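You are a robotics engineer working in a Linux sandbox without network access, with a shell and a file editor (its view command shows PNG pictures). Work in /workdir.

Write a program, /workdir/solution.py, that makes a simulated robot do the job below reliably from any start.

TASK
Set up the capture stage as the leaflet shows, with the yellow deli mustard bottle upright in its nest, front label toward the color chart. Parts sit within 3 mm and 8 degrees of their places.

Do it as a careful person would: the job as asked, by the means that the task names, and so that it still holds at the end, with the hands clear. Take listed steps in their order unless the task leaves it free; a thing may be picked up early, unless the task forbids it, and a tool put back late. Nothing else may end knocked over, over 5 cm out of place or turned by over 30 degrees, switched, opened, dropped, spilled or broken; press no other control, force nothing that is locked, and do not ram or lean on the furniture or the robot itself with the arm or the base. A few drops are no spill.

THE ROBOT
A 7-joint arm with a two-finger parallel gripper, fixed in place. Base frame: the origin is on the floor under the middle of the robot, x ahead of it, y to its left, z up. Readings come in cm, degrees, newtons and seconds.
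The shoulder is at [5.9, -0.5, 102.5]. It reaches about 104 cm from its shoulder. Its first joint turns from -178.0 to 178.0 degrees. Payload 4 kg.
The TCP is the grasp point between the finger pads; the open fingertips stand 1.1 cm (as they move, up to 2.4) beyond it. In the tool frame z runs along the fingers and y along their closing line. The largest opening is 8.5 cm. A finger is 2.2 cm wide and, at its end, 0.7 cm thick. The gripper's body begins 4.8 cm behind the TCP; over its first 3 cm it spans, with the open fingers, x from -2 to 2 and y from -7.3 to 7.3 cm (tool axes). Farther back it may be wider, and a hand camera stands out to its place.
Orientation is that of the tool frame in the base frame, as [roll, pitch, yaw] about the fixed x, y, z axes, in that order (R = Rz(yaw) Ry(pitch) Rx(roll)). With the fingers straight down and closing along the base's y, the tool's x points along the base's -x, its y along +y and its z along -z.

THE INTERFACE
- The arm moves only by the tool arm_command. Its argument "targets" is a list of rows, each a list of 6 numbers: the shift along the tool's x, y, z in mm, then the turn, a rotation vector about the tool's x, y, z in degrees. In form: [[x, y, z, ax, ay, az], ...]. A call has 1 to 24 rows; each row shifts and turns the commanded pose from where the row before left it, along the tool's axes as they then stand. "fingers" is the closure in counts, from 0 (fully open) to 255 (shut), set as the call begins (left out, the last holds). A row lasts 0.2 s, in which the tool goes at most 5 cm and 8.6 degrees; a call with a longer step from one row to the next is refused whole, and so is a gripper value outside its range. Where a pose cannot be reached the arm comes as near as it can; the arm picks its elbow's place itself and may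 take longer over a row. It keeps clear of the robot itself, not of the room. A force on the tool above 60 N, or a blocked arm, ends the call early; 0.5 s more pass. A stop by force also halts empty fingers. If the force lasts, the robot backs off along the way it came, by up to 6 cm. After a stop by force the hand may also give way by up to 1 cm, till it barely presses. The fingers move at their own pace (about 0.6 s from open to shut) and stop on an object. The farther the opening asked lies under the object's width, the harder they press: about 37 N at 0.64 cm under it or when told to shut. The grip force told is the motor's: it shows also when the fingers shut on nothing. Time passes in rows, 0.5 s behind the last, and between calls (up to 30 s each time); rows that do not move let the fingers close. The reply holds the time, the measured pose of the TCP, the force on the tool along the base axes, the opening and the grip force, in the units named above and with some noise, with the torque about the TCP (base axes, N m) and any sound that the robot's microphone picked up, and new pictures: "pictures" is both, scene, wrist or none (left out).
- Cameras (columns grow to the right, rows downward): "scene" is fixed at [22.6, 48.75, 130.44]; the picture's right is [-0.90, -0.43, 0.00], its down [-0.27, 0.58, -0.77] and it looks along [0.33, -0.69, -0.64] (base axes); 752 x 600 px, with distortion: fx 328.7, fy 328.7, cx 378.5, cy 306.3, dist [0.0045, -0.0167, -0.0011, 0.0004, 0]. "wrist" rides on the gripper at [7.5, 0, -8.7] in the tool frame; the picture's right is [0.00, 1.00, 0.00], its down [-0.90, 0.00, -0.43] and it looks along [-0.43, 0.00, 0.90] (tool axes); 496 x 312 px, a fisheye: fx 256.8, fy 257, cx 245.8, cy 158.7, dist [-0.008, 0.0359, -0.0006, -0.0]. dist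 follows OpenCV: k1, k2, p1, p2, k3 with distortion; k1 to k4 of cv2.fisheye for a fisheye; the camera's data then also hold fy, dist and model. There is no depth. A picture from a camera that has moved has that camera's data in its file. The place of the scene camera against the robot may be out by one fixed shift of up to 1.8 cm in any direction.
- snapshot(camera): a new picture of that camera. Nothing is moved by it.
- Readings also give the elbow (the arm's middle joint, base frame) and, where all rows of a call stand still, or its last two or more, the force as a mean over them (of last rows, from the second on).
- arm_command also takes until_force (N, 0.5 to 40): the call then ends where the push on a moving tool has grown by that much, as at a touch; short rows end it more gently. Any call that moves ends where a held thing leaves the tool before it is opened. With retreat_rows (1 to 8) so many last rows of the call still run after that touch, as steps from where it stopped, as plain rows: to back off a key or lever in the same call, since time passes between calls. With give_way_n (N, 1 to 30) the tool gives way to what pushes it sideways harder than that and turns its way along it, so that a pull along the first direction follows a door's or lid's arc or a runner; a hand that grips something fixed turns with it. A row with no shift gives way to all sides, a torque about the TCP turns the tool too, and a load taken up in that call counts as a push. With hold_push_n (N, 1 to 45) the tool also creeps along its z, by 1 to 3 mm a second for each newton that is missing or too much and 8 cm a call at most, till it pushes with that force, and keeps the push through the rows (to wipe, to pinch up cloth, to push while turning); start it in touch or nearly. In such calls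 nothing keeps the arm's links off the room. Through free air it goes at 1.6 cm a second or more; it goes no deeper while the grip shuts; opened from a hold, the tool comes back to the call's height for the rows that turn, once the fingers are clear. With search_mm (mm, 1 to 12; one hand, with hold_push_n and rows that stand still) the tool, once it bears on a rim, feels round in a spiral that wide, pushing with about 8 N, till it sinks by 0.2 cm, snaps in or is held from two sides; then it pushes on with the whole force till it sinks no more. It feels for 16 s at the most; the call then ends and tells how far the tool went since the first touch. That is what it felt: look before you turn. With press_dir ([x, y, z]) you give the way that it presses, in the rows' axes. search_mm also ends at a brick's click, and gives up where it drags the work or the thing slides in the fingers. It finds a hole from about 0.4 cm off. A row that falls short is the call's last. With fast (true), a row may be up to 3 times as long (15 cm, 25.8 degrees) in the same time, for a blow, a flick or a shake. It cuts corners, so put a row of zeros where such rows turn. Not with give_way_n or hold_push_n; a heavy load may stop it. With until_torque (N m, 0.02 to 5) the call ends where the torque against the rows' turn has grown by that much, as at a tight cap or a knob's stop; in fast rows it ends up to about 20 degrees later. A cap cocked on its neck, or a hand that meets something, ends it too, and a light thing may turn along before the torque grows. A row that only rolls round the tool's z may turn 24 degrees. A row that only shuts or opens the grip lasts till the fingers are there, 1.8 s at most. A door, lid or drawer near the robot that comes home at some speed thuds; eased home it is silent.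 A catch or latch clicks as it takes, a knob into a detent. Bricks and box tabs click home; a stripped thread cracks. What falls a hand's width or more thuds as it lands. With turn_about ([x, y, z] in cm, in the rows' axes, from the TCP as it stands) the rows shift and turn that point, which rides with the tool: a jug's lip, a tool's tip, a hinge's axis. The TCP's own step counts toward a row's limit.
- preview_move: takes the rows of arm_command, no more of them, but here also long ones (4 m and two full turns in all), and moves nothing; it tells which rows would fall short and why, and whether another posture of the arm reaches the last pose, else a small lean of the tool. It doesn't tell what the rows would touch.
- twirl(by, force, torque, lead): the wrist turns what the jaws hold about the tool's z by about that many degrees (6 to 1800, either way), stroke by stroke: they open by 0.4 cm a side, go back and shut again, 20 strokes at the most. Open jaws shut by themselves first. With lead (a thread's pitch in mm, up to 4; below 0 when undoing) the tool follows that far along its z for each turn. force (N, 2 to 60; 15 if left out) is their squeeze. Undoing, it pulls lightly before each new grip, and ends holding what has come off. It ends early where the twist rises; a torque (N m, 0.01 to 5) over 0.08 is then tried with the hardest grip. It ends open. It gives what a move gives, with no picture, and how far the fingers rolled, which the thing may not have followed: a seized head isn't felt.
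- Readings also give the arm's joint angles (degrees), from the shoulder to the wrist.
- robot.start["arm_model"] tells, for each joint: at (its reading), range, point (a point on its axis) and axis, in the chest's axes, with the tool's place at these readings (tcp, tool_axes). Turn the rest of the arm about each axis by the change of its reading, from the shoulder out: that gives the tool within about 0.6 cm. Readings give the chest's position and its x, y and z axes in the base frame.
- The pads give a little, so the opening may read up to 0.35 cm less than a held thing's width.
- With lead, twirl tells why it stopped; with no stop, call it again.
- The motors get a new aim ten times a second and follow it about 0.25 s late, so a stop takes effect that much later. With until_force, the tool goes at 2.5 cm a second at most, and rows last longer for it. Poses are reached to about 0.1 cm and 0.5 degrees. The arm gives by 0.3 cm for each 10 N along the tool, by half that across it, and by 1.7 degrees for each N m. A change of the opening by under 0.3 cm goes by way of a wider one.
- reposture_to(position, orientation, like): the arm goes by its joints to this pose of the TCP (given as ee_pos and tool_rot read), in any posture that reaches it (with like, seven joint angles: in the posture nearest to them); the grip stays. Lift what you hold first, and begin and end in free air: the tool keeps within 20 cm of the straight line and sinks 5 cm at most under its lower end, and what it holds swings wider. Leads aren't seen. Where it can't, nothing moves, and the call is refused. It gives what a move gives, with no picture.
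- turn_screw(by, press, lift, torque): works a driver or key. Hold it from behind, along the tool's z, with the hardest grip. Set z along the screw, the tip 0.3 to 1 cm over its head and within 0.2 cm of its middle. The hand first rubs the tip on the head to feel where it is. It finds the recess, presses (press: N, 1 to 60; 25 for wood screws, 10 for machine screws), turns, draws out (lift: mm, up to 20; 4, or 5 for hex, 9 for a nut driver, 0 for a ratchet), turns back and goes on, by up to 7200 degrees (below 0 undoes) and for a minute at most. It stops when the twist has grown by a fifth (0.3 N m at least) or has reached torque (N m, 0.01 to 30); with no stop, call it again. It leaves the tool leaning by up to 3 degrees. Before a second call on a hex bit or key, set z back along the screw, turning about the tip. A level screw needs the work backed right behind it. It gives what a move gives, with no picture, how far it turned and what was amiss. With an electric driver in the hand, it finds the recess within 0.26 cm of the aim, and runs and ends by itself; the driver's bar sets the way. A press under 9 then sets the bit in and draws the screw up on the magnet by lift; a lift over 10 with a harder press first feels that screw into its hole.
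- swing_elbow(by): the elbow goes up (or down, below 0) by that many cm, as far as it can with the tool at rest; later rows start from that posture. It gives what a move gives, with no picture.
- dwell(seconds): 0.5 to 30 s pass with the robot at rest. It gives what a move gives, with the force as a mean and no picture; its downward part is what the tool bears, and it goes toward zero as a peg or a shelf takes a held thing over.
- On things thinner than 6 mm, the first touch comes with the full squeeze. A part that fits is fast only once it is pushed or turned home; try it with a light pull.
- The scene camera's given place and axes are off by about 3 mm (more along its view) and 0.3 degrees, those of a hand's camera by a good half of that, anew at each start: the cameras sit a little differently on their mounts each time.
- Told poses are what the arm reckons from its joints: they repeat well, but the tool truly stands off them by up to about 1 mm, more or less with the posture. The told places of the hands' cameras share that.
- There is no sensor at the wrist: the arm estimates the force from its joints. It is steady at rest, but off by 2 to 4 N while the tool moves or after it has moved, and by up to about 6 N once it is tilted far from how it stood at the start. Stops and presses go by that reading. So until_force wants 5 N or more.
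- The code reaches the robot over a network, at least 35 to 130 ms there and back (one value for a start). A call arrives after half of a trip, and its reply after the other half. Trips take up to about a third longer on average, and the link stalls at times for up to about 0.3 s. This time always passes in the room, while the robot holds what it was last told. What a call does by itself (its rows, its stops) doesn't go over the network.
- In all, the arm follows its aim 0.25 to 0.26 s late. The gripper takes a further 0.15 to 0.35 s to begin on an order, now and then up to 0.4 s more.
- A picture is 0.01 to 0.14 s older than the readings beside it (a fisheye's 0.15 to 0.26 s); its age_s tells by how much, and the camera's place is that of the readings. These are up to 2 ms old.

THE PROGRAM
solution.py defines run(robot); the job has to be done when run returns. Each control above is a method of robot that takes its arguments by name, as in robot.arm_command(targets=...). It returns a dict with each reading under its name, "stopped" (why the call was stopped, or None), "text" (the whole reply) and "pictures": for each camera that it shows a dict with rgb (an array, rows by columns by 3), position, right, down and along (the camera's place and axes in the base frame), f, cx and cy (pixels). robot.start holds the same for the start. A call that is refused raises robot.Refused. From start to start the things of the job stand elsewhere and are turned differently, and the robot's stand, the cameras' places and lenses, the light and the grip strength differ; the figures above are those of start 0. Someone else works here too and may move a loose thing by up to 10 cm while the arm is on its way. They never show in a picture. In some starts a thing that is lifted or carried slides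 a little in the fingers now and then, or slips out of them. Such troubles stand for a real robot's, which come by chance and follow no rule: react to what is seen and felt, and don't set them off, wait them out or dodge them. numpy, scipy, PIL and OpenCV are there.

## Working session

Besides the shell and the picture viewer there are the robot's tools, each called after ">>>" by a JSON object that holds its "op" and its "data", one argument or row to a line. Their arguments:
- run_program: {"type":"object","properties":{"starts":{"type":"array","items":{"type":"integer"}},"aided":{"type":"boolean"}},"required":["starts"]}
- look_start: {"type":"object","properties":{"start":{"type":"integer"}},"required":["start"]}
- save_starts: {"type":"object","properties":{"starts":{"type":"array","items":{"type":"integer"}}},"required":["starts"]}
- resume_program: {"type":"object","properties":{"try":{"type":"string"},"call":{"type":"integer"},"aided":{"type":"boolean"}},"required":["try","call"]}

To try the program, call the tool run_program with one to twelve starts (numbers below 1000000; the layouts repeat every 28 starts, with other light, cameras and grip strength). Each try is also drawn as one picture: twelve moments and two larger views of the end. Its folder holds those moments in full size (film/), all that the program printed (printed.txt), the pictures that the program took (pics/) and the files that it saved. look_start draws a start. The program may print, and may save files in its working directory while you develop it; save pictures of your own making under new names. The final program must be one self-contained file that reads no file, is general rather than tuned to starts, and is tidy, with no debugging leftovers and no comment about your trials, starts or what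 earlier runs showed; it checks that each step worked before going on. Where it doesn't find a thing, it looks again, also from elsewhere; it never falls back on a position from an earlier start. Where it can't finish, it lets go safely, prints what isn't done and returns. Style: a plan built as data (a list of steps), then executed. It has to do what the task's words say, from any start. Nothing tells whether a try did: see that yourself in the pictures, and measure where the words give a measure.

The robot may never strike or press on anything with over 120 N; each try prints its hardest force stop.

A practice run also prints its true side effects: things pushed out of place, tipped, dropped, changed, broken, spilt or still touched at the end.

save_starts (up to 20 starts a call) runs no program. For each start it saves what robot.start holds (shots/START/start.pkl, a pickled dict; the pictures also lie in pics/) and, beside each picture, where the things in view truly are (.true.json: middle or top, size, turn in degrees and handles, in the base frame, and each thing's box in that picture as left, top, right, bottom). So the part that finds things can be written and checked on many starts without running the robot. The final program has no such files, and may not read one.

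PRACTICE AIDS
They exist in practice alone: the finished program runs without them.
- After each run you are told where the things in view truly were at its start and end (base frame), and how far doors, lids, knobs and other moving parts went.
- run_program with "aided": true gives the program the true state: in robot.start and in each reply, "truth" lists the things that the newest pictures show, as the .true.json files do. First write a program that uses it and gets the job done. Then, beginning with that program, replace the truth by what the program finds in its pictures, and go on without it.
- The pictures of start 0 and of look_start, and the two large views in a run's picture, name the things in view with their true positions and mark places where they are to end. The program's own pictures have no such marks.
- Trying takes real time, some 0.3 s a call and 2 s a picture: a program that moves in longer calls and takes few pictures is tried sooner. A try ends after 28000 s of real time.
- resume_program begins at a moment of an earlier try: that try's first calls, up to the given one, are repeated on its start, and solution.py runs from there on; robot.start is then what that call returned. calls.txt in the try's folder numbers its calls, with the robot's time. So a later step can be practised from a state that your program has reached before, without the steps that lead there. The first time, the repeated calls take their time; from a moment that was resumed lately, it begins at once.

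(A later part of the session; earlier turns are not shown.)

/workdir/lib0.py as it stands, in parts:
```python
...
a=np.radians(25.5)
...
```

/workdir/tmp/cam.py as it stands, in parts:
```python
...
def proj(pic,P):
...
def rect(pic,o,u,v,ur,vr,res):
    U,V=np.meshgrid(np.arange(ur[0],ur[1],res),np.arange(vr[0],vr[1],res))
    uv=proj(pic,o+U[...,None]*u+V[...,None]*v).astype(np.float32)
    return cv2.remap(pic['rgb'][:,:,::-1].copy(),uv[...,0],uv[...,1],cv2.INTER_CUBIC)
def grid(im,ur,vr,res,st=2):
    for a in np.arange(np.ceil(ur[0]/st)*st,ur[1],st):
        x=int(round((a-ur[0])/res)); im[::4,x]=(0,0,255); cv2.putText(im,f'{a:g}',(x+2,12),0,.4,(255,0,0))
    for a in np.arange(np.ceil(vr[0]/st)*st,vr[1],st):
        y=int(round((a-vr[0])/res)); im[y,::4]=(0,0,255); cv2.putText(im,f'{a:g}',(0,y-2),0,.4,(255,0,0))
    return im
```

View /workdir/tmp/a.png

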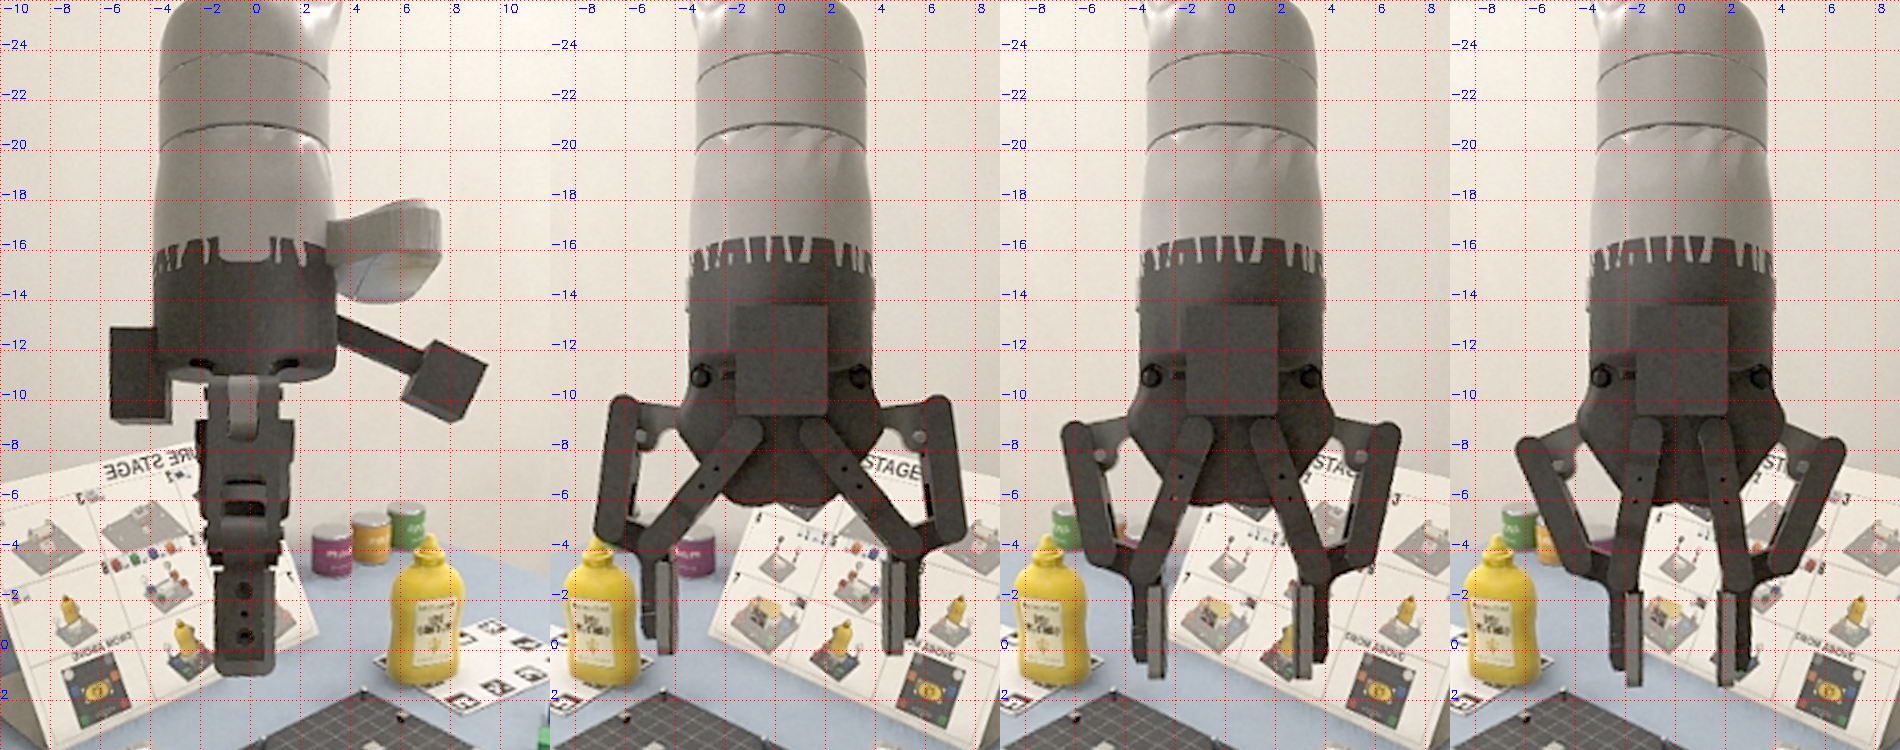

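```bash
cd /workdir; cat > tmp/cal.py <<'E'
import sys; sys.path.insert(0,'tmp')
from cam import *
from scipy.optimize import least_squares
from scipy.ndimage import map_coordinates,gaussian_filter
def corr(pic,m):
    R=np.array([pic['right'],pic['down'],pic['along']])
    q=dict(pic); q['position']=pic['position']+m[3:]@R
    R2=Rot.from_rotvec(m[:3]).as_matrix().T@R
    q['right'],q['down'],q['along']=R2
    return q
def W(s,P):
    return P@Rot.from_euler('z',s[3]).as_matrix().T+s[:3]
g=np.arange(-7.5,7.6,2.5); t=np.array([a+b for a in np.arange(-7.5,7.4,2.5) for b in (.6,1.25,1.9)])
P=np.array([[a,b,0] for a in g for b in t]+[[b,a,0] for a in g for b in t]); T=np.array([[0,1.,0]]*(len(P)//2)+[[1.,0,0]]*(len(P)//2))
def calib(pics,s,m=np.zeros(6),verbose=True):
    x=np.r_[s,m]
    for rad in (6,4,3,2,2):
        obs=[]
        for pic in pics:
            q=corr(pic,x[4:]); uv=proj(q,W(x,P)); d=proj(q,W(x,P+T*.05))-uv; d/=np.linalg.norm(d,axis=1)[:,None]; n=d[:,::-1]*[1,-1]
            G=gaussian_filter(pic['rgb'].mean(2),.6)
            o=np.arange(-rad-2,rad+2.01,.25)
            pr=np.mean([map_coordinates(G,(uv[:,None]+o[None,:,None]*n[:,None]+a*d[:,None])[...,::-1].transpose(2,0,1),order=3) for a in (-1.5,0,1.5)],0)
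            r=pr[:,8:-8]-np.maximum(pr[:,:-16],pr[:,16:]); r2=pr[:,8:-8]-(pr[:,:-16]+pr[:,16:])/2
            k=r2.argmax(1); i=np.arange(len(k)); ok=(r[i,k]>4)&(k>0)&(k<r.shape[1]-1)&(uv[:,0]>5)&(uv[:,0]<490)&(uv[:,1]>5)&(uv[:,1]<305)
            obs.append((pic,ok,(uv+o[8:-8][k][:,None]*n)[ok],n[ok]))
        def f(x): return np.concatenate([((proj(corr(p,x[4:]),W(x,P[ok]))-u)*n).sum(1) for p,ok,u,n in obs]+[x[4:7]/.003*.3,x[7:]/.2*.3])
        r=least_squares(f,x,loss='cauchy',f_scale=.4,x_scale='jac'); x=r.x
    if verbose:
        print('stage',x[:3].round(3),np.degrees(x[3]).round(2),'mount',np.degrees(x[4:7]).round(3),x[7:].round(3),'res',np.median(abs(r.fun)),len(r.fun))
        for p,ok,u,n in obs:
            rr=least_squares(lambda s:((proj(corr(p,x[4:]),W(s,P[ok]))-u)*n).sum(1),x[:4],loss='cauchy',f_scale=.4,x_scale='jac')
            print(ok.sum(),(rr.x-x[:4])[:3].round(3),np.degrees(rr.x[3]-x[3]).round(2),np.median(abs(rr.fun)).round(3))
    return x
if __name__=='__main__':
    pics=[pickle.load(open(f'runs/007_start4/cal{k}.pkl','rb'))['pic'] for k in range(8)]
    x=calib(pics,[59,13,75.2,-np.pi/2])
    pics=[pickle.load(open(f'runs/006_start4/s{k}.pkl','rb'))['pic'] for k in range(5)]
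    x2=calib(pics,x[:4],x[4:])
    np.save('tmp/x4.npy',x)
E
python3 tmp/cal.py
```

```text
stage [59.069 12.957 75.382] -90.02 mount [-0.199  0.179  0.004] [ 0.127 -0.078 -0.406] res 0.24870389772959778 1889
235 [-0.031  0.005 -0.149] -0.03 0.149
231 [ 0.027 -0.     0.034] 0.04 0.154
234 [ 0.003 -0.008  0.019] 0.04 0.06
238 [-0.013 -0.011  0.051] 0.01 0.086
236 [-0.004  0.04  -0.099] 0.01 0.127
233 [-0.009 -0.021 -0.016] 0.01 0.097
237 [-0.009  0.004  0.023] -0.05 0.086
239 [ 0.001 -0.055 -0.175] -0.03 0.12
stage [59.15  12.901 75.323] -89.87 mount [ 0.104  0.079 -0.195] [ 0.127  0.094 -0.16 ] res 0.2564312177182493 1139
244 [-0.058 -0.059 -0.351] 0.02 0.092
239 [ 0.118  0.082 -0.15 ] 0.03 0.152
221 [ 0.069 -0.01  -0.058] 0.02 0.112
203 [ 0.009 -0.007 -0.014] -0.03 0.047
226 [-0.05  -0.005  0.037] 0.01 0.153
```

```bash
cd /workdir; python3 - <<'E'
import re
s=open('tmp/cal.py').read()
s=s.replace("return P@Rot.from_euler('z',s[3]).as_matrix().T+s[:3]","return (P*(1+s[10]) if len(s)>10 else P)@Rot.from_euler('z',s[3]).as_matrix().T+s[:3]")
s=s.replace("x=np.r_[s,m]","x=np.r_[s,m,0,0][:12]").replace("m[3:]@R","m[3:6]@R").replace("x[7:]/.2*.3","x[7:10]/.2*.3,x[11:]/FS")
s=s.replace("    return q\n","    q['f']=pic['f']*(1+m[7]); q['fy']=pic['fy']*(1+m[7])\n    return q\n")
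s=s.replace("W(s,P[ok])","W(np.r_[s,x[4:]],P[ok])").replace("def W","FS=float(sys.argv[1]) if len(sys.argv)>1 else 1e-5\ndef W")
s=s.replace("x[7:].round(3)","x[7:].round(4)")
open('tmp/cal.py','w').write(s)
E
python3 tmp/cal.py 1;python3 tmp/cal.py 1e-5
```

```text
stage [59.069 12.958 75.666] -90.08 mount [-0.066  0.173  0.055] [ 0.1246  0.1429 -0.1864 -0.0305  0.0089] res 0.0033221213680112815 1886
236 [ 0.005  0.002 -0.019] -0.01 0.143
231 [ 0.008  0.002 -0.016] 0.04 0.169
234 [ 0.001 -0.004  0.003] 0.03 0.02
238 [-0.015 -0.009  0.042] 0.01 0.07
234 [-0.002 -0.006  0.033] 0.01 0.142
233 [-0.014 -0.026 -0.028] -0.02 0.067
235 [-0.006  0.001  0.01 ] -0.04 0.044
238 [-0.    -0.007 -0.043] -0.01 0.115
stage [59.145 12.957 75.508] -89.74 mount [ 0.569  0.25  -0.239] [ 0.1339  0.3364  0.3046 -0.0108 -0.0254] res 0.25123544480188365 1132
238 [-0.009 -0.034 -0.074] -0.05 0.098
238 [0.028 0.099 0.011] -0.02 0.137
221 [-0.006  0.005 -0.01 ] -0.02 0.156
202 [-0.007  0.013  0.014] -0.03 0.255
226 [-0.021 -0.004  0.023] -0.01 0.167
stage [59.07  12.958 75.605] -90.07 mount [-0.083  0.17   0.047] [ 0.1276  0.0989 -0.0733 -0.0238  0.    ] res 0.0039125809163025275 1887
235 [ 0.014  0.002 -0.01 ] -0.01 0.153
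231 [ 0.002  0.001 -0.021] 0.02 0.142
234 [-0.    -0.003  0.005] 0.02 0.017
238 [-0.013 -0.008  0.04 ] 0.03 0.084
234 [-0.004 -0.009  0.032] 0.0 0.157
233 [-0.015 -0.027 -0.032] -0.01 0.064
238 [-0.006  0.     0.013] -0.05 0.062
237 [-0.002 -0.002 -0.041] -0.02 0.112
stage [59.116 12.935 75.348] -89.84 mount [ 0.117  0.095 -0.233] [ 0.1527  0.0991 -0.0682 -0.0083 -0.    ] res 0.2543098172800369 1139
244 [-0.025 -0.058 -0.266] 0.05 0.088
238 [ 0.112  0.08  -0.095] 0.02 0.127
221 [ 0.027 -0.007 -0.045] 0.02 0.119
203 [ 0.005 -0.002 -0.007] -0.03 0.051
226 [-0.045 -0.007  0.049] 0.02 0.144
```

```bash
cd /workdir; python3 - <<'E'
s=open('tmp/cal.py').read()
s=s.replace("obs.append((pic,ok,(uv+o[8:-8][k][:,None]*n)[ok],n[ok]))","kk=np.clip(k,1,r.shape[1]-2); a_,b_,c_=r2[i,kk-1],r2[i,kk],r2[i,kk+1]; off=o[8:-8][kk]+.25*.5*(a_-c_)/(a_-2*b_+c_-1e-9)\n            obs.append((pic,ok,(uv+off[:,None]*n)[ok],n[ok]))")
s=s.replace("(6,4,3,2,2)","(6,4,3,2,2,2)")
s=s[:s.index("    pics=[pickle.load(open(f'runs/006")]+"""    np.save('tmp/x4.npy',x)
    ims=[grid(rect(corr(p,x[4:]),x[:3],np.array([0,-1.,0]),np.array([-1.,0,0]),(-11,11),(-11,11),.025),(-11,11),(-11,11),.025,2) for p in (pics[0],pics[4])]
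    cv2.imwrite('tmp/a.png',np.hstack(ims))
"""
open('tmp/cal.py','w').write(s)
E
python3 tmp/cal.py 1;python3 tmp/cal.py 1e-5
```

```text
stage [59.068 12.958 75.648] -90.04 mount [-0.061  0.175  0.027] [ 0.1238  0.1372 -0.1629 -0.0305  0.0087] res 0.10546816956883748 1888
236 [ 0.009  0.002 -0.016] -0.02 0.141
231 [ 0.009  0.002 -0.019] 0.04 0.143
234 [-0.    -0.004  0.004] 0.05 0.031
238 [-0.014 -0.008  0.04 ] 0.0 0.039
234 [-0.001 -0.002  0.024] 0.0 0.137
233 [-0.011 -0.024 -0.024] -0.01 0.046
237 [-0.007  0.001  0.012] -0.05 0.042
238 [-0.001 -0.009 -0.047] -0.03 0.128
stage [59.069 12.958 75.672] -90.05 mount [-0.072  0.177  0.032] [ 0.1245  0.1328 -0.1188 -0.0245  0.    ] res 0.10775147777458788 1887
235 [ 0.016  0.003 -0.011] -0.02 0.152
231 [ 0.004  0.002 -0.023] 0.03 0.147
234 [-0.002 -0.002  0.002] 0.05 0.046
238 [-0.012 -0.007  0.038] 0.0 0.061
234 [-0.002 -0.009  0.028] 0.0 0.13
233 [-0.012 -0.025 -0.026] -0.01 0.04
238 [-0.007 -0.001  0.01 ] -0.05 0.059
237 [-0.001 -0.001 -0.042] -0.03 0.134
```

View /workdir/tmp/a.png

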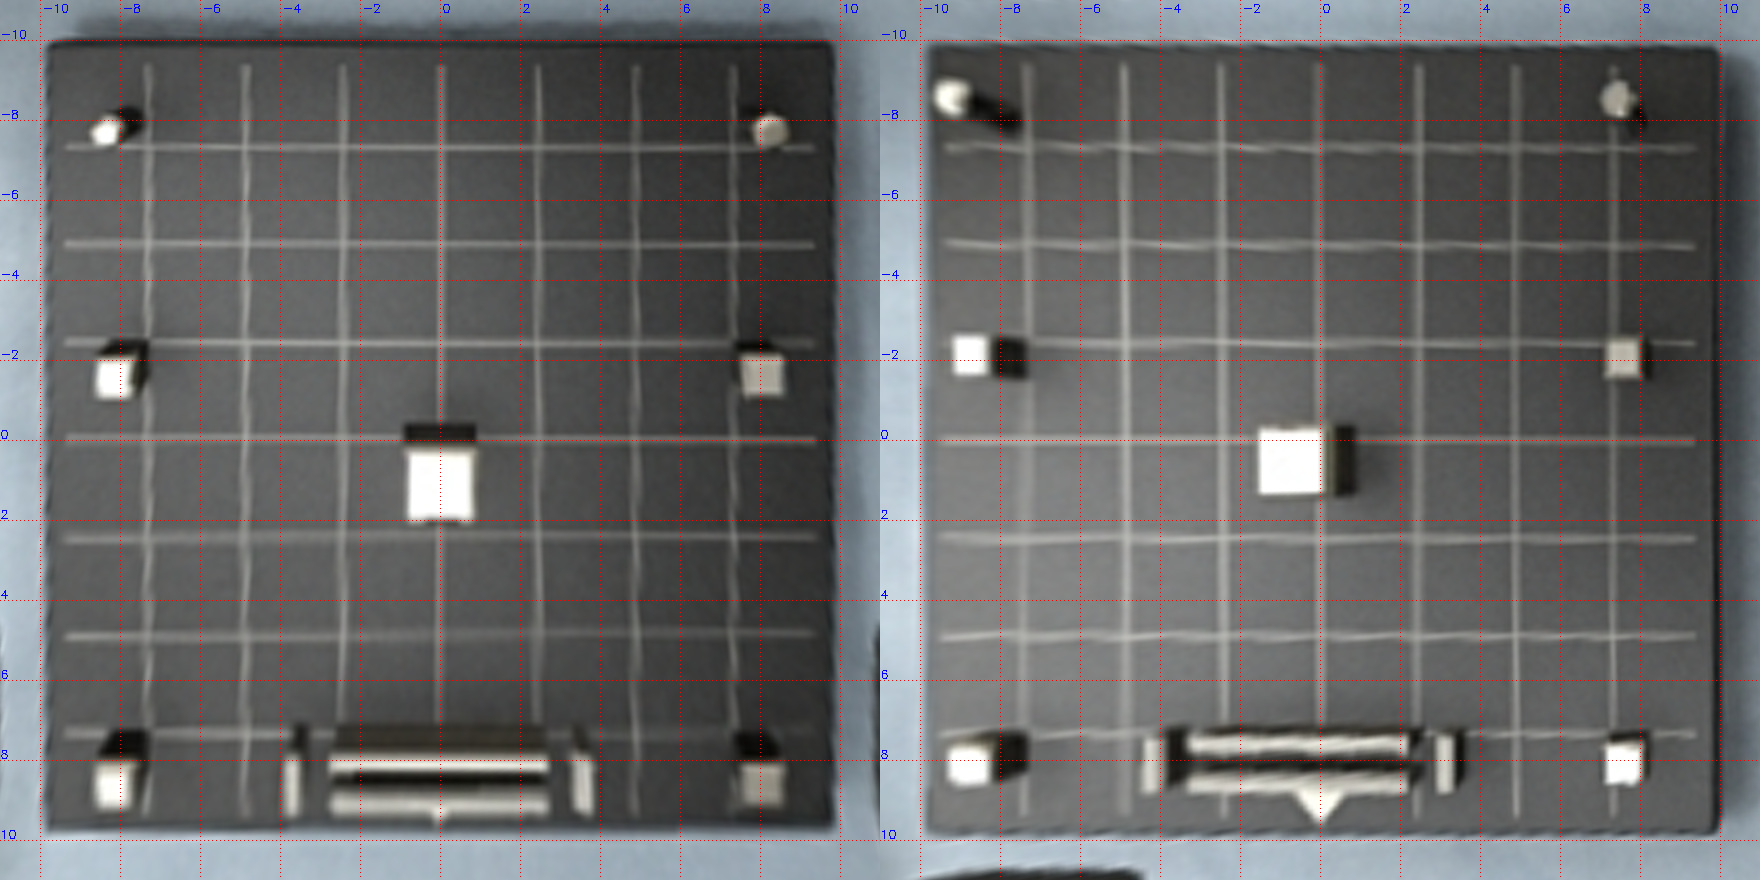

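```bash
cd /workdir
mkdir -p src; cat > src/a_geometry.py <<'E'
"""Sets up the capture stage as its leaflet shows. Lengths are in cm; a pose is a 4 x 4 matrix."""
import itertools
from dataclasses import dataclass, field

import cv2
import numpy as np
from scipy import ndimage, optimize
from scipy.spatial import ConvexHull
from scipy.spatial.transform import Rotation

UP = np.array([0.0, 0.0, 1.0])


# ---------------------------------------------------------------- geometry

def shift(x=0.0, y=0.0, z=0.0):
    pose = np.eye(4)
    pose[:3, 3] = x, y, z
    return pose


def turn(x=0.0, y=0.0, z=0.0):
    """The pose of a rotation vector in degrees."""
    pose = np.eye(4)
    pose[:3, :3] = cv2.Rodrigues(np.radians([x, y, z], dtype=float))[0]
    return pose


def inverse(pose):
    back = np.eye(4)
    back[:3, :3] = pose[:3, :3].T
    back[:3, 3] = -pose[:3, 3] @ pose[:3, :3]
    return back


def place(pose, points):
    return np.asarray(points) @ pose[:3, :3].T + pose[:3, 3]


def unit(vectors):
    return vectors / (np.linalg.norm(vectors, axis=-1, keepdims=True) + 1e-12)


def turn_of(pose):
    """The rotation vector of a pose, in degrees."""
    return Rotation.from_matrix(pose[:3, :3]).as_rotvec(degrees=True)


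def angle_between(a, b):
    return np.degrees(np.arccos(np.clip(unit(a) @ unit(b), -1, 1)))


def heading(vector):
    return np.degrees(np.arctan2(vector[1], vector[0]))


def wrap(degrees):
    return (degrees + 180) % 360 - 180


class Solid:
    """A convex piece of a thing. Of a smooth piece only the thing's outline shows in a picture."""

    def __init__(self, points, colour=None, smooth=False):
        hull = ConvexHull(points)
        self.colour, self.smooth = colour, smooth
        self.corners = hull.points[hull.vertices]
        self.triangles, self.normals = hull.points[hull.simplices], hull.equations[:, :3]
        _, first, face = np.unique(hull.equations.round(5) + 0.0, axis=0, return_index=True, return_inverse=True)
        self.planes, face = hull.equations[first], face.ravel()
        edges = [(np.delete(hull.simplices[i], k), (face[i], face[j]))
                 for i, beside in enumerate(hull.neighbors) for k, j in enumerate(beside) if face[i] < face[j]]
        self.edge_ends = hull.points[np.array([ends for ends, _ in edges])]
        self.edge_faces = np.array([faces for _, faces in edges])
        self.creased = np.prod(self.planes[self.edge_faces, :3], axis=1).sum(axis=1) < 0.75
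        self.middle = (self.corners.min(axis=0) + self.corners.max(axis=0)) / 2
        self.radius = np.linalg.norm(self.corners - self.middle, axis=1).max()

    def distance(self, points):
        """No more than the true distance of each point; below zero inside."""
        return (points @ self.planes[:, :3].T + self.planes[:, 3]).max(axis=-1)

    def blocks(self, eye, points, reach=1.0, grown=0.0):
        """Which of the rays from the eye meet the piece within `reach` times the way to their point."""
        rays = points - eye
        hit = np.linalg.norm(np.cross(unit(rays), self.middle - eye), axis=1) < self.radius + 2 * grown
        if hit.any():
            slope = rays[hit] @ self.planes[:, :3].T
            slope[abs(slope) < 1e-9] = 1e-9
            when = (grown - self.planes[:, 3] - self.planes[:, :3] @ eye) / slope
            enters = np.where(slope < 0, when, 0).max(axis=1)
            hit[hit] = enters < np.minimum(np.where(slope > 0, when, np.inf).min(axis=1), reach)
        return hit

    def edges(self, eye, spacing):
        """Points on the edges that face the eye, with their directions and whether they bound the piece."""
        facing = (self.planes[:, :3] @ eye + self.planes[:, 3] > 0)[self.edge_faces]
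        bounding = facing[:, 0] != facing[:, 1]
        shown = bounding if self.smooth else bounding | (facing[:, 0] & self.creased)
        start, end = self.edge_ends[shown].transpose(1, 0, 2)
        length = np.linalg.norm(end - start, axis=1)
        ends_at = np.cumsum(length)
        along = np.arange(spacing / 2, ends_at[-1] if len(length) else 0, spacing)
        edge = np.searchsorted(ends_at, along)
        direction = unit(end - start)[edge]
        return end[edge] - direction * (ends_at[edge] - along)[:, None], direction, bounding[shown][edge]

    def surface(self, spacing):
        """Points spread over the faces, with their normals."""
        a, b, c = self.triangles.transpose(1, 0, 2)
        area = np.cumsum(np.linalg.norm(np.cross(b - a, c - a), axis=1) / 2)
        count = max(4, int(area[-1] / spacing ** 2))
        k = np.arange(count) + 0.5
        face = np.searchsorted(area, k * area[-1] / count)
        u, v = (k * 0.7548777 % 1)[:, None], (k * 0.5698403 % 1)[:, None]
        u, v = np.where(u + v > 1, 1 - u, u), np.where(u + v > 1, 1 - v, v)
        return a[face] + u * (b - a)[face] + v * (c - a)[face], self.normals[face]


def box(xs, ys, zs, **look):
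    return Solid(list(itertools.product(xs, ys, zs)), **look)


def ring(a, b, z, power=2.0, sides=24):
    """A level superellipse with the half axes a and b."""
    angle = (np.arange(sides) + 0.5) * 2 * np.pi / sides
    c, s = np.cos(angle), np.sin(angle)
    scale = (abs(c) ** power + abs(s) ** power) ** (-1 / power)
    return np.c_[a * scale * c, b * scale * s, np.full(sides, z)]


def lathe(profile, at=(0, 0), **look):
    return Solid(np.vstack([ring(r, r, z) for r, z in profile]) + [*at, 0], **look)


def ball(radius, height, **look):
    angles = np.radians(np.arange(7.5, 180, 15))
    return lathe(zip(radius * np.sin(angles), height + radius * np.cos(angles)), smooth=True, **look)
E
cat > tmp/meas.py <<'E'
import sys; sys.path.insert(0,'tmp'); sys.argv=sys.argv[:1]
from cam import *
from cal import corr
x=np.load('tmp/x4.npy')
def load(r,n): return corr(pickle.load(open(f'runs/{r}/{n}.pkl','rb'))['pic'],x[4:])
pics=[load('007_start4',f'cal{k}') for k in range(8)]
ex,ey=np.array([np.cos(x[3]),np.sin(x[3]),0]),np.array([-np.sin(x[3]),np.cos(x[3]),0])
rows=[]
for (cx,cy),w in (((0,-.5),1.6),((7.8,2),1.6),((-7.8,-7.8),1.6),((7.8,7.8),1.6),((3.0,-7.8),1.6)):
    row=[]
    for h in (.8,1.0,1.2,1.4,1.6):
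        ims=np.array([rect(p,x[:3]+[0,0,h],ex,ey,(cx-w,cx+w-.001),(cy-w,cy+w-.001),.0125) for p in pics])
        im=np.sort(ims,0)[1].copy()
        im=np.clip(im*1.3,0,255).astype(np.uint8)
        row.append(grid(im,(cx-w,cx+w),(cy-w,cy+w),.0125,.5))
    rows.append(np.hstack(row))
cv2.imwrite('tmp/a.png',np.vstack(rows))
E
python3 tmp/meas.py
```

```text
(no output)
```

View /workdir/tmp/a.png

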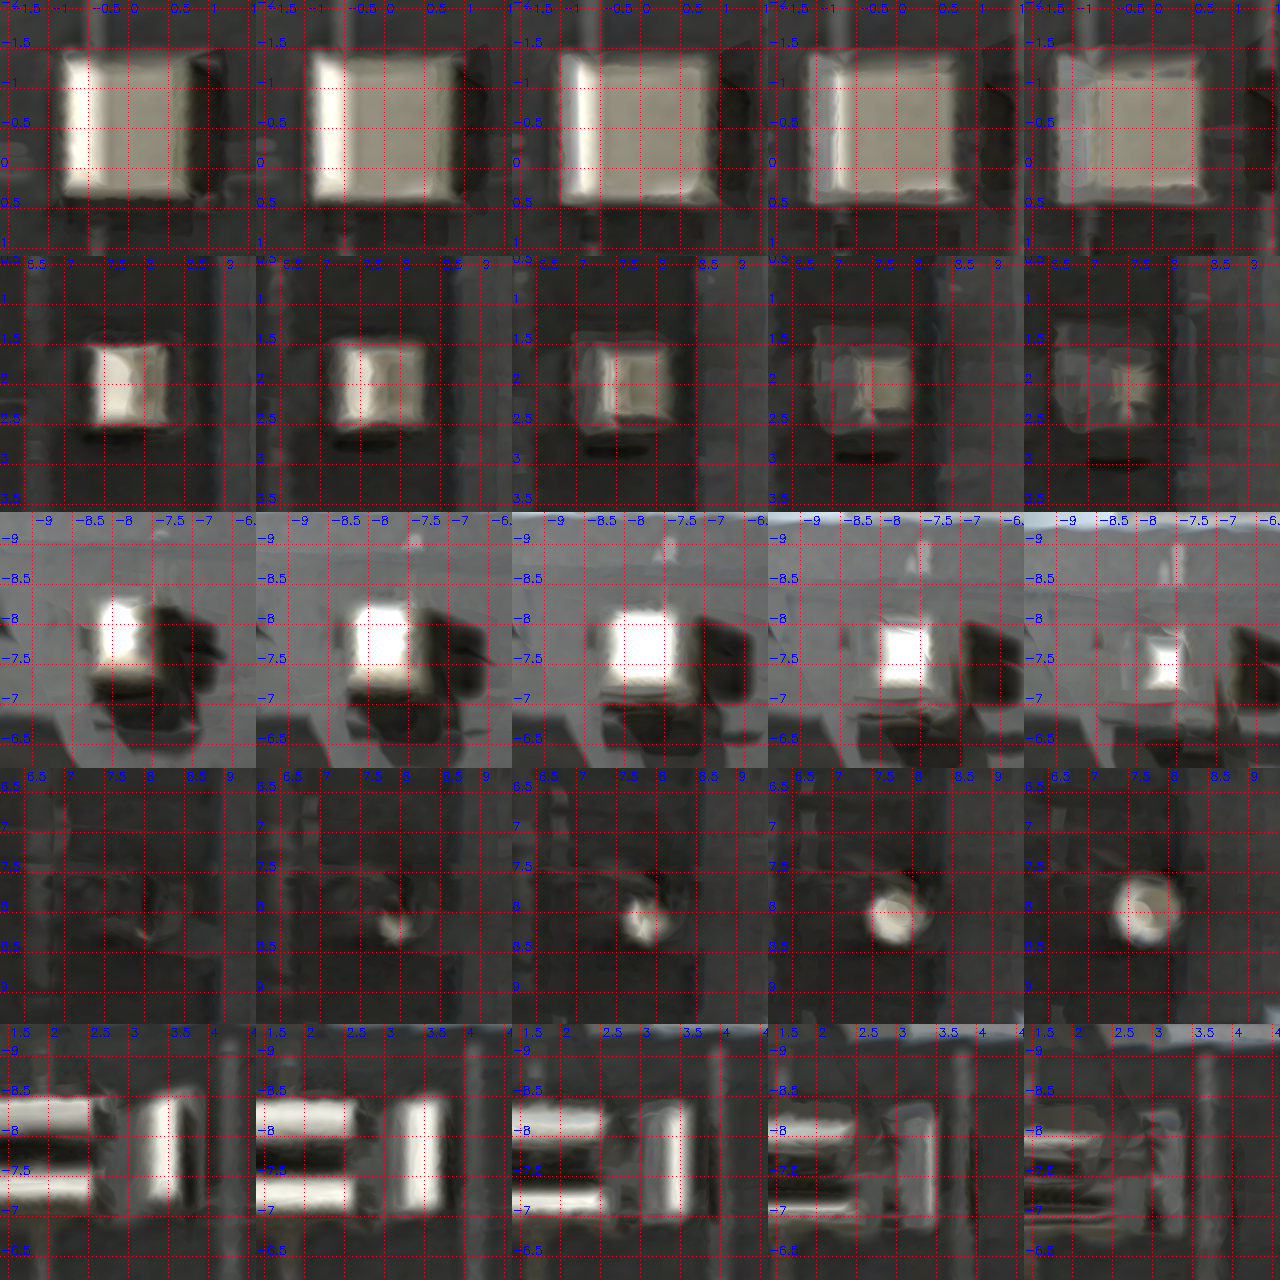

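```bash
cd /workdir; cat > tmp/v0.py <<'E'
exec(open('src/a_geometry.py').read())
import pickle,json
class View:
    def __init__(self,pic,mount=np.eye(4)):
        self.lens=pic
        u,_,v=np.linalg.svd(np.array([pic['right'],pic['down'],pic['along']]).T)
        self.told=shift(*pic['position']); self.told[:3,:3]=u@v
        self.pose=self.told@mount
        self.rgb=cv2.GaussianBlur(pic['rgb'].astype(np.float32),(0,0),.6)/150
        r,g,b=self.rgb.transpose(2,0,1)
        self.F=np.dstack([(r+g+b)/3,1.2*(r-g),1.2*(b-(r+g)/2)])
    @property
    def eye(self): return self.pose[:3,3]
    def pixels(self,P):
        x,y,z=np.moveaxis((np.asarray(P)-self.eye)@self.pose[:3,:3],-1,0); k=self.lens['dist']
        if self.lens['model']=='fisheye':
            r=np.hypot(x,y)+1e-9;t=np.arctan2(r,z);s=t*np.polyval([*k[3::-1],1],t*t)/r;u,v=x*s,y*s
        else:
            a,b=x/z,y/z;r2=a*a+b*b;s=np.polyval([k[4],k[1],k[0],1],r2)
            u=a*s+2*k[2]*a*b+k[3]*(r2+2*a*a);v=b*s+k[2]*(r2+2*b*b)+2*k[3]*a*b
        return np.stack([self.lens['f']*u+self.lens['cx'],self.lens['fy']*v+self.lens['cy']],-1)
def sample(im,uv):
    uv=uv.astype(np.float32); return cv2.remap(im,uv[...,0],uv[...,1],cv2.INTER_CUBIC,borderMode=cv2.BORDER_REPLICATE)
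def visible(solids,eye,spacing):
    out=[]
    for s in solids:
        p,d,b=s.edges(eye,spacing)
        if not len(p): continue
        ok=np.ones(len(p),bool)
        for o in solids:
            if o is s: continue
            if s.smooth and o.smooth:
                n=unit(np.cross(d,p-eye)); n*=np.sign(((p-s.middle)*n).sum(1))[:,None]
                ok&=~o.blocks(eye,p+.02*n,np.inf)
            else: ok&=~o.blocks(eye,p,.999,-.005)
        out.append((p[ok],d[ok]))
    return np.vstack([o[0] for o in out]),np.vstack([o[1] for o in out])
def find(view,P,D,rad):
    uv=view.pixels(P); t=unit(view.pixels(P+.02*D)-uv); n=t[:,::-1]*[1,-1]
    o=np.arange(-rad-1,rad+1.01,.5)
    pr=np.mean([sample(view.F,uv[:,None]+o[:,None]*n[:,None]+a*t[:,None]) for a in (-1.2,0,1.2)],0)
    g=np.linalg.norm(pr[:,2:]-pr[:,:-2],axis=2); a,b,c=g[:,:-2],g[:,1:-1],g[:,2:]
    off=o[2:-2]+.25*(a-c)/np.minimum(a-2*b+c,-1e-9)
    w=np.where((b>=a)&(b>=c),b/(b+.06)*np.exp(-.5*(o[2:-2]/(.7*rad))**2),0)
    k=w.argmax(1);i=np.arange(len(k)); st=np.where(w[i,k]>0,b[i,k],0)
    ok=(st>.015)&(uv[:,0]>3)&(uv[:,1]>3)&(uv[:,0]<view.rgb.shape[1]-4)&(uv[:,1]<view.rgb.shape[0]-4)
    return uv,n,np.where(ok,off[i,k],0),np.where(ok,st/(st+.06),0)
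def fitdims(model,x0,views,rads=(4,3,2,2,1.5,1.5),prior=None,spacing=.1):
    """model(x,i)->list of world solids for view i"""
    x=np.array(x0,float)
    for rad in rads:
        A=[];B=[];Wt=[]
        for i,v in enumerate(views):
            S=model(x,i); P,D=visible(S,v.eye,spacing)
            uv,n,off,w=find(v,P,D,rad); J=np.zeros((len(P),len(x)))
            for j in range(len(x)):
                y=x.copy(); y[j]+=.01
                P2,D2=visible(model(y,i),v.eye,spacing/2); u2=v.pixels(P2); t2=unit(v.pixels(P2+.02*D2)-u2); n2=t2[:,::-1]*[1,-1]
                dd=np.linalg.norm(P[:,None]-P2[None],axis=2)+(1-abs(D@D2.T))*3; k=dd.argmin(1)
                J[:,j]=np.where(dd.min(1)<spacing,((u2[k]-uv)*n2[k]).sum(1)*np.sign((n*n2[k]).sum(1))/.01,0)
            A.append(J);B.append(off);Wt.append(w)
        A=np.vstack(A);B=np.concatenate(B);Wt=np.concatenate(Wt); dx=np.zeros(len(x))
        pr=np.ones(len(x))*3 if prior is None else 1/np.array(prior)**2
        for _ in range(8):
            w=Wt/(1+((B-A@dx)/(rad/4))**2); dx=np.linalg.solve(A.T@(A*w[:,None])+np.diag(pr),A.T@(w*B)+pr*(x0-x))
        x+=dx
    print('fit',x.round(3),'res',np.median(abs(B-A@dx)[Wt>0]).round(2))
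    return x
def draw(view,solids,sc=4,size=150,spacing=.1):
    P,D=visible(solids,view.eye,spacing); uv=view.pixels(P); c=((uv.min(0)+uv.max(0))/2).astype(int)-size//2
    M=np.array([[sc,0,-c[0]*sc],[0,sc,-c[1]*sc]],float)
    im=cv2.warpAffine(view.lens['rgb'][:,:,::-1].copy(),M,(int(size*sc),)*2,flags=cv2.INTER_CUBIC)
    for p in (uv-c)*sc: cv2.circle(im,tuple(p.round().astype(int)),0,(0,0,255),-1)
    return im[::-1,::-1].copy()
X4=np.load('tmp/x4.npy'); M4=shift(*X4[7:10])@turn(*np.degrees(X4[4:7]))
def load(r,n,m=M4): return View(pickle.load(open(f'runs/{r}/{n}.pkl','rb'))['pic'],m)
def sq(h,z): return [[a*h,b*h,z] for a in (-1,1) for b in (-1,1)]
E
cat > tmp/d1.py <<'E'
exec(open('tmp/v0.py').read())
V=[load('007_start4',f'cal{k}') for k in range(8)]
S=shift(*X4[:3])@turn(z=np.degrees(X4[3]))
def peg(x,i): return [Solid(place(S@shift(x[0],x[1]),sq(x[2],0)+sq(x[2],x[3]-x[4])+sq(x[2]-x[5],x[3])))]
ims=[]
for x0 in ([0,-.5,.9,1.2,.2,.2],[7.8,2,.55,1.1,.2,.2],[-7.8,2,.55,1.1,.2,.2],[7.8,-7.7,.55,1.1,.2,.2],[-7.8,-7.7,.55,1.1,.2,.2]):
    x=fitdims(peg,x0,V); ims.append(draw(V[3],peg(x,0),8,40))
def pin(x,i): return [Solid(place(S@shift(x[0],x[1]),np.vstack([ring(x[2],x[2],0),ring(x[2],x[2],x[3]-.15),ring(x[2]-.15,x[2]-.15,x[3])])),smooth=True)]
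for x0 in ([7.8,8,.4,1.6],[-7.8,8,.4,1.6]):
    x=fitdims(pin,x0,V); ims.append(draw(V[3],pin(x,0),8,40))
def slot(x,i):
    B=lambda xs,ys,zs: Solid(place(S@shift(x[0],x[1]),list(itertools.product(xs,ys,zs))))
    return [B((-x[2],x[2]),(s*x[3],s*x[4]),(0,x[5])) for s in (1,-1)]+[B((s*x[6],s*x[7]),(-x[8],x[8]),(0,x[5])) for s in (1,-1)]
x=fitdims(slot,[0,-7.75,2.55,.28,.65,1,3.28,3.6,.7],V)
def plate(x,i): return [Solid(place(S@shift(x[0],x[1]),sq(x[2],x[3])+sq(x[2],x[4])))]
fitdims(plate,[0,0,10,0,-1.6],V,spacing=.4)
cv2.imwrite('tmp/a.png',np.vstack([np.hstack(ims[:5]),np.hstack([draw(V[k],slot(x,0),4,80) for k in (0,1,3,5,6)])]))
E
time python3 tmp/d1.py
```

```text
fit [-0.    -0.485  0.89   1.363  1.058  0.157] res 0.33
fit [7.786 1.991 0.437 1.184 0.159 0.063] res 0.52
fit [-7.77   2.014  0.486  1.154  0.625  0.094] res 0.34
fit [ 7.769 -7.759  0.505  0.977  0.261  0.015] res 0.31
fit [-7.768 -7.75   0.495  1.155  0.506  0.095] res 0.29
fit [7.765 7.943 0.381 1.789] res 0.42
fit [-7.782  8.024  0.324  1.8  ] res 0.38
fit [-7.000e-03 -7.763e+00  2.597e+00  2.570e-01  6.610e-01  9.880e-01
  3.279e+00  3.666e+00  6.490e-01] res 0.33
fit [-1.300e-02  7.000e-03  9.928e+00 -1.380e-01 -9.370e-01] res 0.19
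real	0m12.427s
user	0m20.648s
sys	0m0.169s
```

```bash
cd /workdir
cat > lib1.py <<'E'
import pickle
DOWN=turn(x=180)
CAMERA=shift(7.53,0,-8.65)@turn(y=-25.5)@turn(z=90)
def hand_pose(p,spin,lean=(0,0)):
    return shift(*p)@turn(z=spin)@DOWN@turn(*lean)
def spin_lean(pose):
    R=pose.copy(); R[:3,3]=0
    axis=np.cross(-UP,R[:3,2]); up=turn(*(-unit(axis)*angle_between(-UP,R[:3,2])))@R
    return heading(up[:3,0]),turn_of(inverse(up)@R)[:2]
class Arm:
    def __init__(s,robot): s.robot=robot; s.last=robot.start; s.truth={t['name']:t for t in robot.start.get('truth',[])}
    @property
    def pose(s):
        P=shift(*s.last['ee_pos']); P[:3,:3]=Rotation.from_euler('xyz',s.last['tool_rot'],degrees=True).as_matrix(); return P
    def bearing(s,pose): return heading(pose[:3,3]-31*pose[:3,2]-[6,0,0])
    def line(s,a,b,step=3.5):
        sa,la=spin_lean(a); sb,lb=spin_lean(b); j=s.last['joint angles'][6]
        sa=s.bearing(a)+j+wrap(sa-s.bearing(a)-j); sb=s.bearing(b)+wrap(sb-s.bearing(b))
        n=max(1,int(np.ceil(max(np.linalg.norm(b[:3,3]-a[:3,3])/step,(abs(sb-sa)+np.linalg.norm(lb-la))/8))))
        return [hand_pose(a[:3,3]+(b-a)[:3,3]*t,sa+(sb-sa)*t,la+(lb-la)*t) for t in np.arange(1,n+1)/n]
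    def follow(s,poses,**kw):
        rows=[];a=s.pose
        for b in poses:
            d=inverse(a)@b; rows.append([float(v) for v in (*d[:3,3]*10,*turn_of(d))]); a=b
        for i in range(0,len(rows),24):
            s.last=s.robot.arm_command(targets=rows[i:i+24],**kw)
            if s.last['stopped']: print('stopped:',s.last['stopped']); return False
        return True
    def go(s,b,step=3.5,**kw):
        ok=s.follow(s.line(s.pose,b,step),**kw)
        e=(s.pose-b)[:3,3]
        if abs(e).max()>.25: print('short',e.round(2),s.last['joint angles'])
        return ok
    def over(s,b,h=102):
        a=s.pose; up=lambda P: shift(z=max(0,h-P[2,3]))@P
        if a[2,3]<h-.5: s.go(up(a))
        s.go(up(b))
        if b[2,3]<h: s.go(b)
    def fingers(s,f,n=1):
        s.last=s.robot.arm_command(targets=[[0]*6]*n,fingers=int(f)); return s.last['opening']
    def snap(s,name,cam='wrist'):
        s.last=s.robot.dwell(seconds=.5)
        r=s.robot.snapshot(camera=cam); pic=r['pictures'][cam]
        s.truth.update({t['name']:t for t in r.get('truth',[])})
        pickle.dump(dict(pic=pic,pose=s.pose,opening=s.last['opening'],truth=r.get('truth'),text=r['text']),open(name+'.pkl','wb'))
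    def view(s,c,spin,tilt,dist):
        H=hand_pose([0,0,0],spin,(0,tilt)); C=H@CAMERA
        return shift(*(np.array(c)-C[:3,2]*dist-C[:3,3]))@H
def tpose(t): return shift(*t['centre'][:2],t['foot_top_z'][0])@turn(z=t['yaw'])
E
cat > ex1.py <<'E'
def run(robot):
    A=Arm(robot)
    for name,tag,d in (('bottle nest','n',17),('riser block','r',16),('mirror reference ball','b',22),('color chart','c',17),('deli mustard bottle','m',27)):
        for k,(spin,tilt) in enumerate(((0,25),(0,0),(70,0),(-70,0),(130,-15),(-130,-15),(170,-25))):
            c=np.array(A.truth[name]['centre']); b=heading(c)
            if tag=='c': c=c+[0,0,2]
            if tag=='m':
                if k==0: c=c+[0,0,4]
                if k>1: tilt=(-30,-30,-45,-45,-60)[k-2]
            A.over(A.view(c,b+spin,tilt,d),100); A.snap(f'{tag}{k}')
    A.over(hand_pose([50,0,105],0))
E
cat src/a_geometry.py lib1.py ex1.py > solution.py; python3 -c "
exec(open('solution.py').read())
print((hand_pose([0,0,0],180)@CAMERA).round(2)); print(hand_pose([0,0,0],0,(0,25)).round(2)); print(spin_lean(hand_pose([0,0,0],40,(10,25))))"
```

```text
[[ 0.    0.9   0.43 -7.53]
 [ 1.   -0.    0.   -0.  ]
 [ 0.    0.43 -0.9   8.65]
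 [ 0.    0.    0.    1.  ]]
[[ 0.91  0.    0.42  0.  ]
 [ 0.   -1.   -0.    0.  ]
 [ 0.42  0.   -0.91  0.  ]
 [ 0.    0.    0.    1.  ]]
(np.float64(40.0), array([10., 25.]))
```

>>> {"op": "run_program", "data": {
  "starts": [4],
  "aided": true
}}

```text
start 4: the program ran to its end; ended at 304 s after 186 calls; force stops 0; side effects: none; picture: runs/008_start4/film.png
truly, at the start (base frame, cm): capture stage middle [59.0, 13.0, 75.6], turned -90.0 degrees; riser block middle [72.9, -6.4, 76.0], turned 15.0 degrees; bottle nest middle [47.1, -7.7, 75.5], turned -65.0 degrees; deli mustard bottle middle [67.7, 32.4, 83.7], turned -66.0 degrees; red marker cube middle [42.8, 36.4, 75.5], turned 100.0 degrees; green marker cube middle [47.1, 28.4, 75.5], turned 153.0 degrees; blue marker cube middle [50.3, 36.3, 75.5], turned -107.0 degrees; orange marker cube middle [54.3, 57.2, 75.5], turned 92.0 degrees; matt reference ball middle [70.0, -27.5, 78.9], turned -99.0 degrees; mirror reference ball middle [62.0, -25.8, 78.9], turned -124.0 degrees; color chart middle [63.4, -4.3, 77.4], turned -86.0 degrees; plywood parts rest middle [63.8, -10.3, 75.0], turned -86.0 degrees; capture stage leaflet middle [92.8, 9.1, 87.3], turned -93.0 degrees; small marker board middle [65.0, 40.4, 74.2], turned -83.0 degrees
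truly, at the end (base frame, cm): capture stage middle [59.0, 13.0, 75.6], turned -90.0 degrees; riser block middle [72.9, -6.4, 76.0], turned 15.0 degrees; bottle nest middle [47.1, -7.7, 75.5], turned -65.0 degrees; deli mustard bottle middle [67.7, 32.4, 83.7], turned -66.0 degrees; red marker cube middle [42.8, 36.4, 75.5], turned 100.0 degrees; green marker cube middle [47.1, 28.4, 75.5], turned 153.0 degrees; blue marker cube middle [50.3, 36.3, 75.5], turned -107.0 degrees; orange marker cube middle [54.3, 57.2, 75.5], turned 92.0 degrees; matt reference ball middle [70.0, -27.5, 78.9], turned -99.0 degrees; mirror reference ball middle [62.0, -25.8, 78.9], turned -124.0 degrees; color chart middle [63.4, -4.3, 77.4], turned -86.0 degrees; plywood parts rest middle [63.8, -10.3, 75.0], turned -86.0 degrees
short [-0.01  1.04 -0.04] [2.7, 66.9, 61.1, 1.9, -44.4, 115.3, 80.5]
short [-0.13  1.09 17.92] [2.7, 67.1, 61.0, 1.9, -44.5, 115.5, 78.0]
short [-2.02 -1.    1.01] [27.7, 64.7, 0.4, 4.3, -0.1, 103.3, -2.3]
short [-1.98 -1.01  1.61] [27.7, 65.4, 1.0, 2.8, -0.7, 104.2, -2.2]
short [  2.64 -10.47   0.97] [27.8, 65.6, 2.5, 2.2, -2.2, 104.7, -1.3]
short [  2.59 -10.4    5.58] [27.9, 64.8, 2.4, 4.2, -2.2, 103.6, -0.3]
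short [-6.68  8.83  0.81] [27.9, 65.6, 4.1, 2.4, -3.7, 104.8, -0.8]
short [-6.69  8.62  5.48] [27.9, 65.7, 5.2, 2.3, -4.6, 105.1, -1.7]
short [13.72 -5.05  0.64] [28.0, 65.4, 5.0, 3.1, -4.7, 105.3, 0.9]
short [13.35 -5.07  8.45] [27.9, 66.0, 6.3, 2.2, -6.5, 106.5, 3.6]
short [ 3.81 13.94  0.25] [28.0, 66.0, 7.2, 2.4, -6.8, 107.2, 0.9]
short [ 3.59 13.53  8.15] [28.0, 65.2, 7.3, 4.5, -6.7, 106.6, -1.7]
short [14.75  4.08  0.  ] [28.2, 66.1, 11.5, 2.2, -10.5, 108.9, 1.4]
short [13.11  3.67 10.85] [29.6, 67.2, 32.0, 1.2, -28.9, 112.8, 15.2]
short [-0.07 -0.11 -2.82] [29.6, 66.9, 32.0, 1.3, -28.8, 112.9, 15.2]
```

```bash
cd /workdir; cat > tmp/show.py <<'E'
import pickle,cv2,numpy as np,sys
d=sys.argv[1]; cols=int(sys.argv[2]); sc=float(sys.argv[3]); w=int(sys.argv[4]); names=sys.argv[5:]
ims=[]
for n in names:
    im=pickle.load(open(f'{d}/{n}.pkl','rb'))['pic']['rgb'][::-1,::-1,::-1]
    H,W=im.shape[:2]
    im=cv2.resize(im[max(0,H//2-w):H//2+w,max(0,W//2-w):W//2+w],None,fx=sc,fy=sc,interpolation=cv2.INTER_CUBIC)
    cv2.putText(im,n,(5,20),0,.7,(0,0,255),2); ims.append(im)
while len(ims)%cols: ims.append(ims[0]*0)
cv2.imwrite('tmp/a.png',np.vstack([np.hstack(ims[i:i+cols]) for i in range(0,len(ims),cols)]))
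E
python3 tmp/show.py runs/008_start4 5 1.5 105 n0 n2 n6 r0 r6 b0 b1 b6 c0 c6 m0 m2 m4 m5 m6
```

```text
(no output)
```

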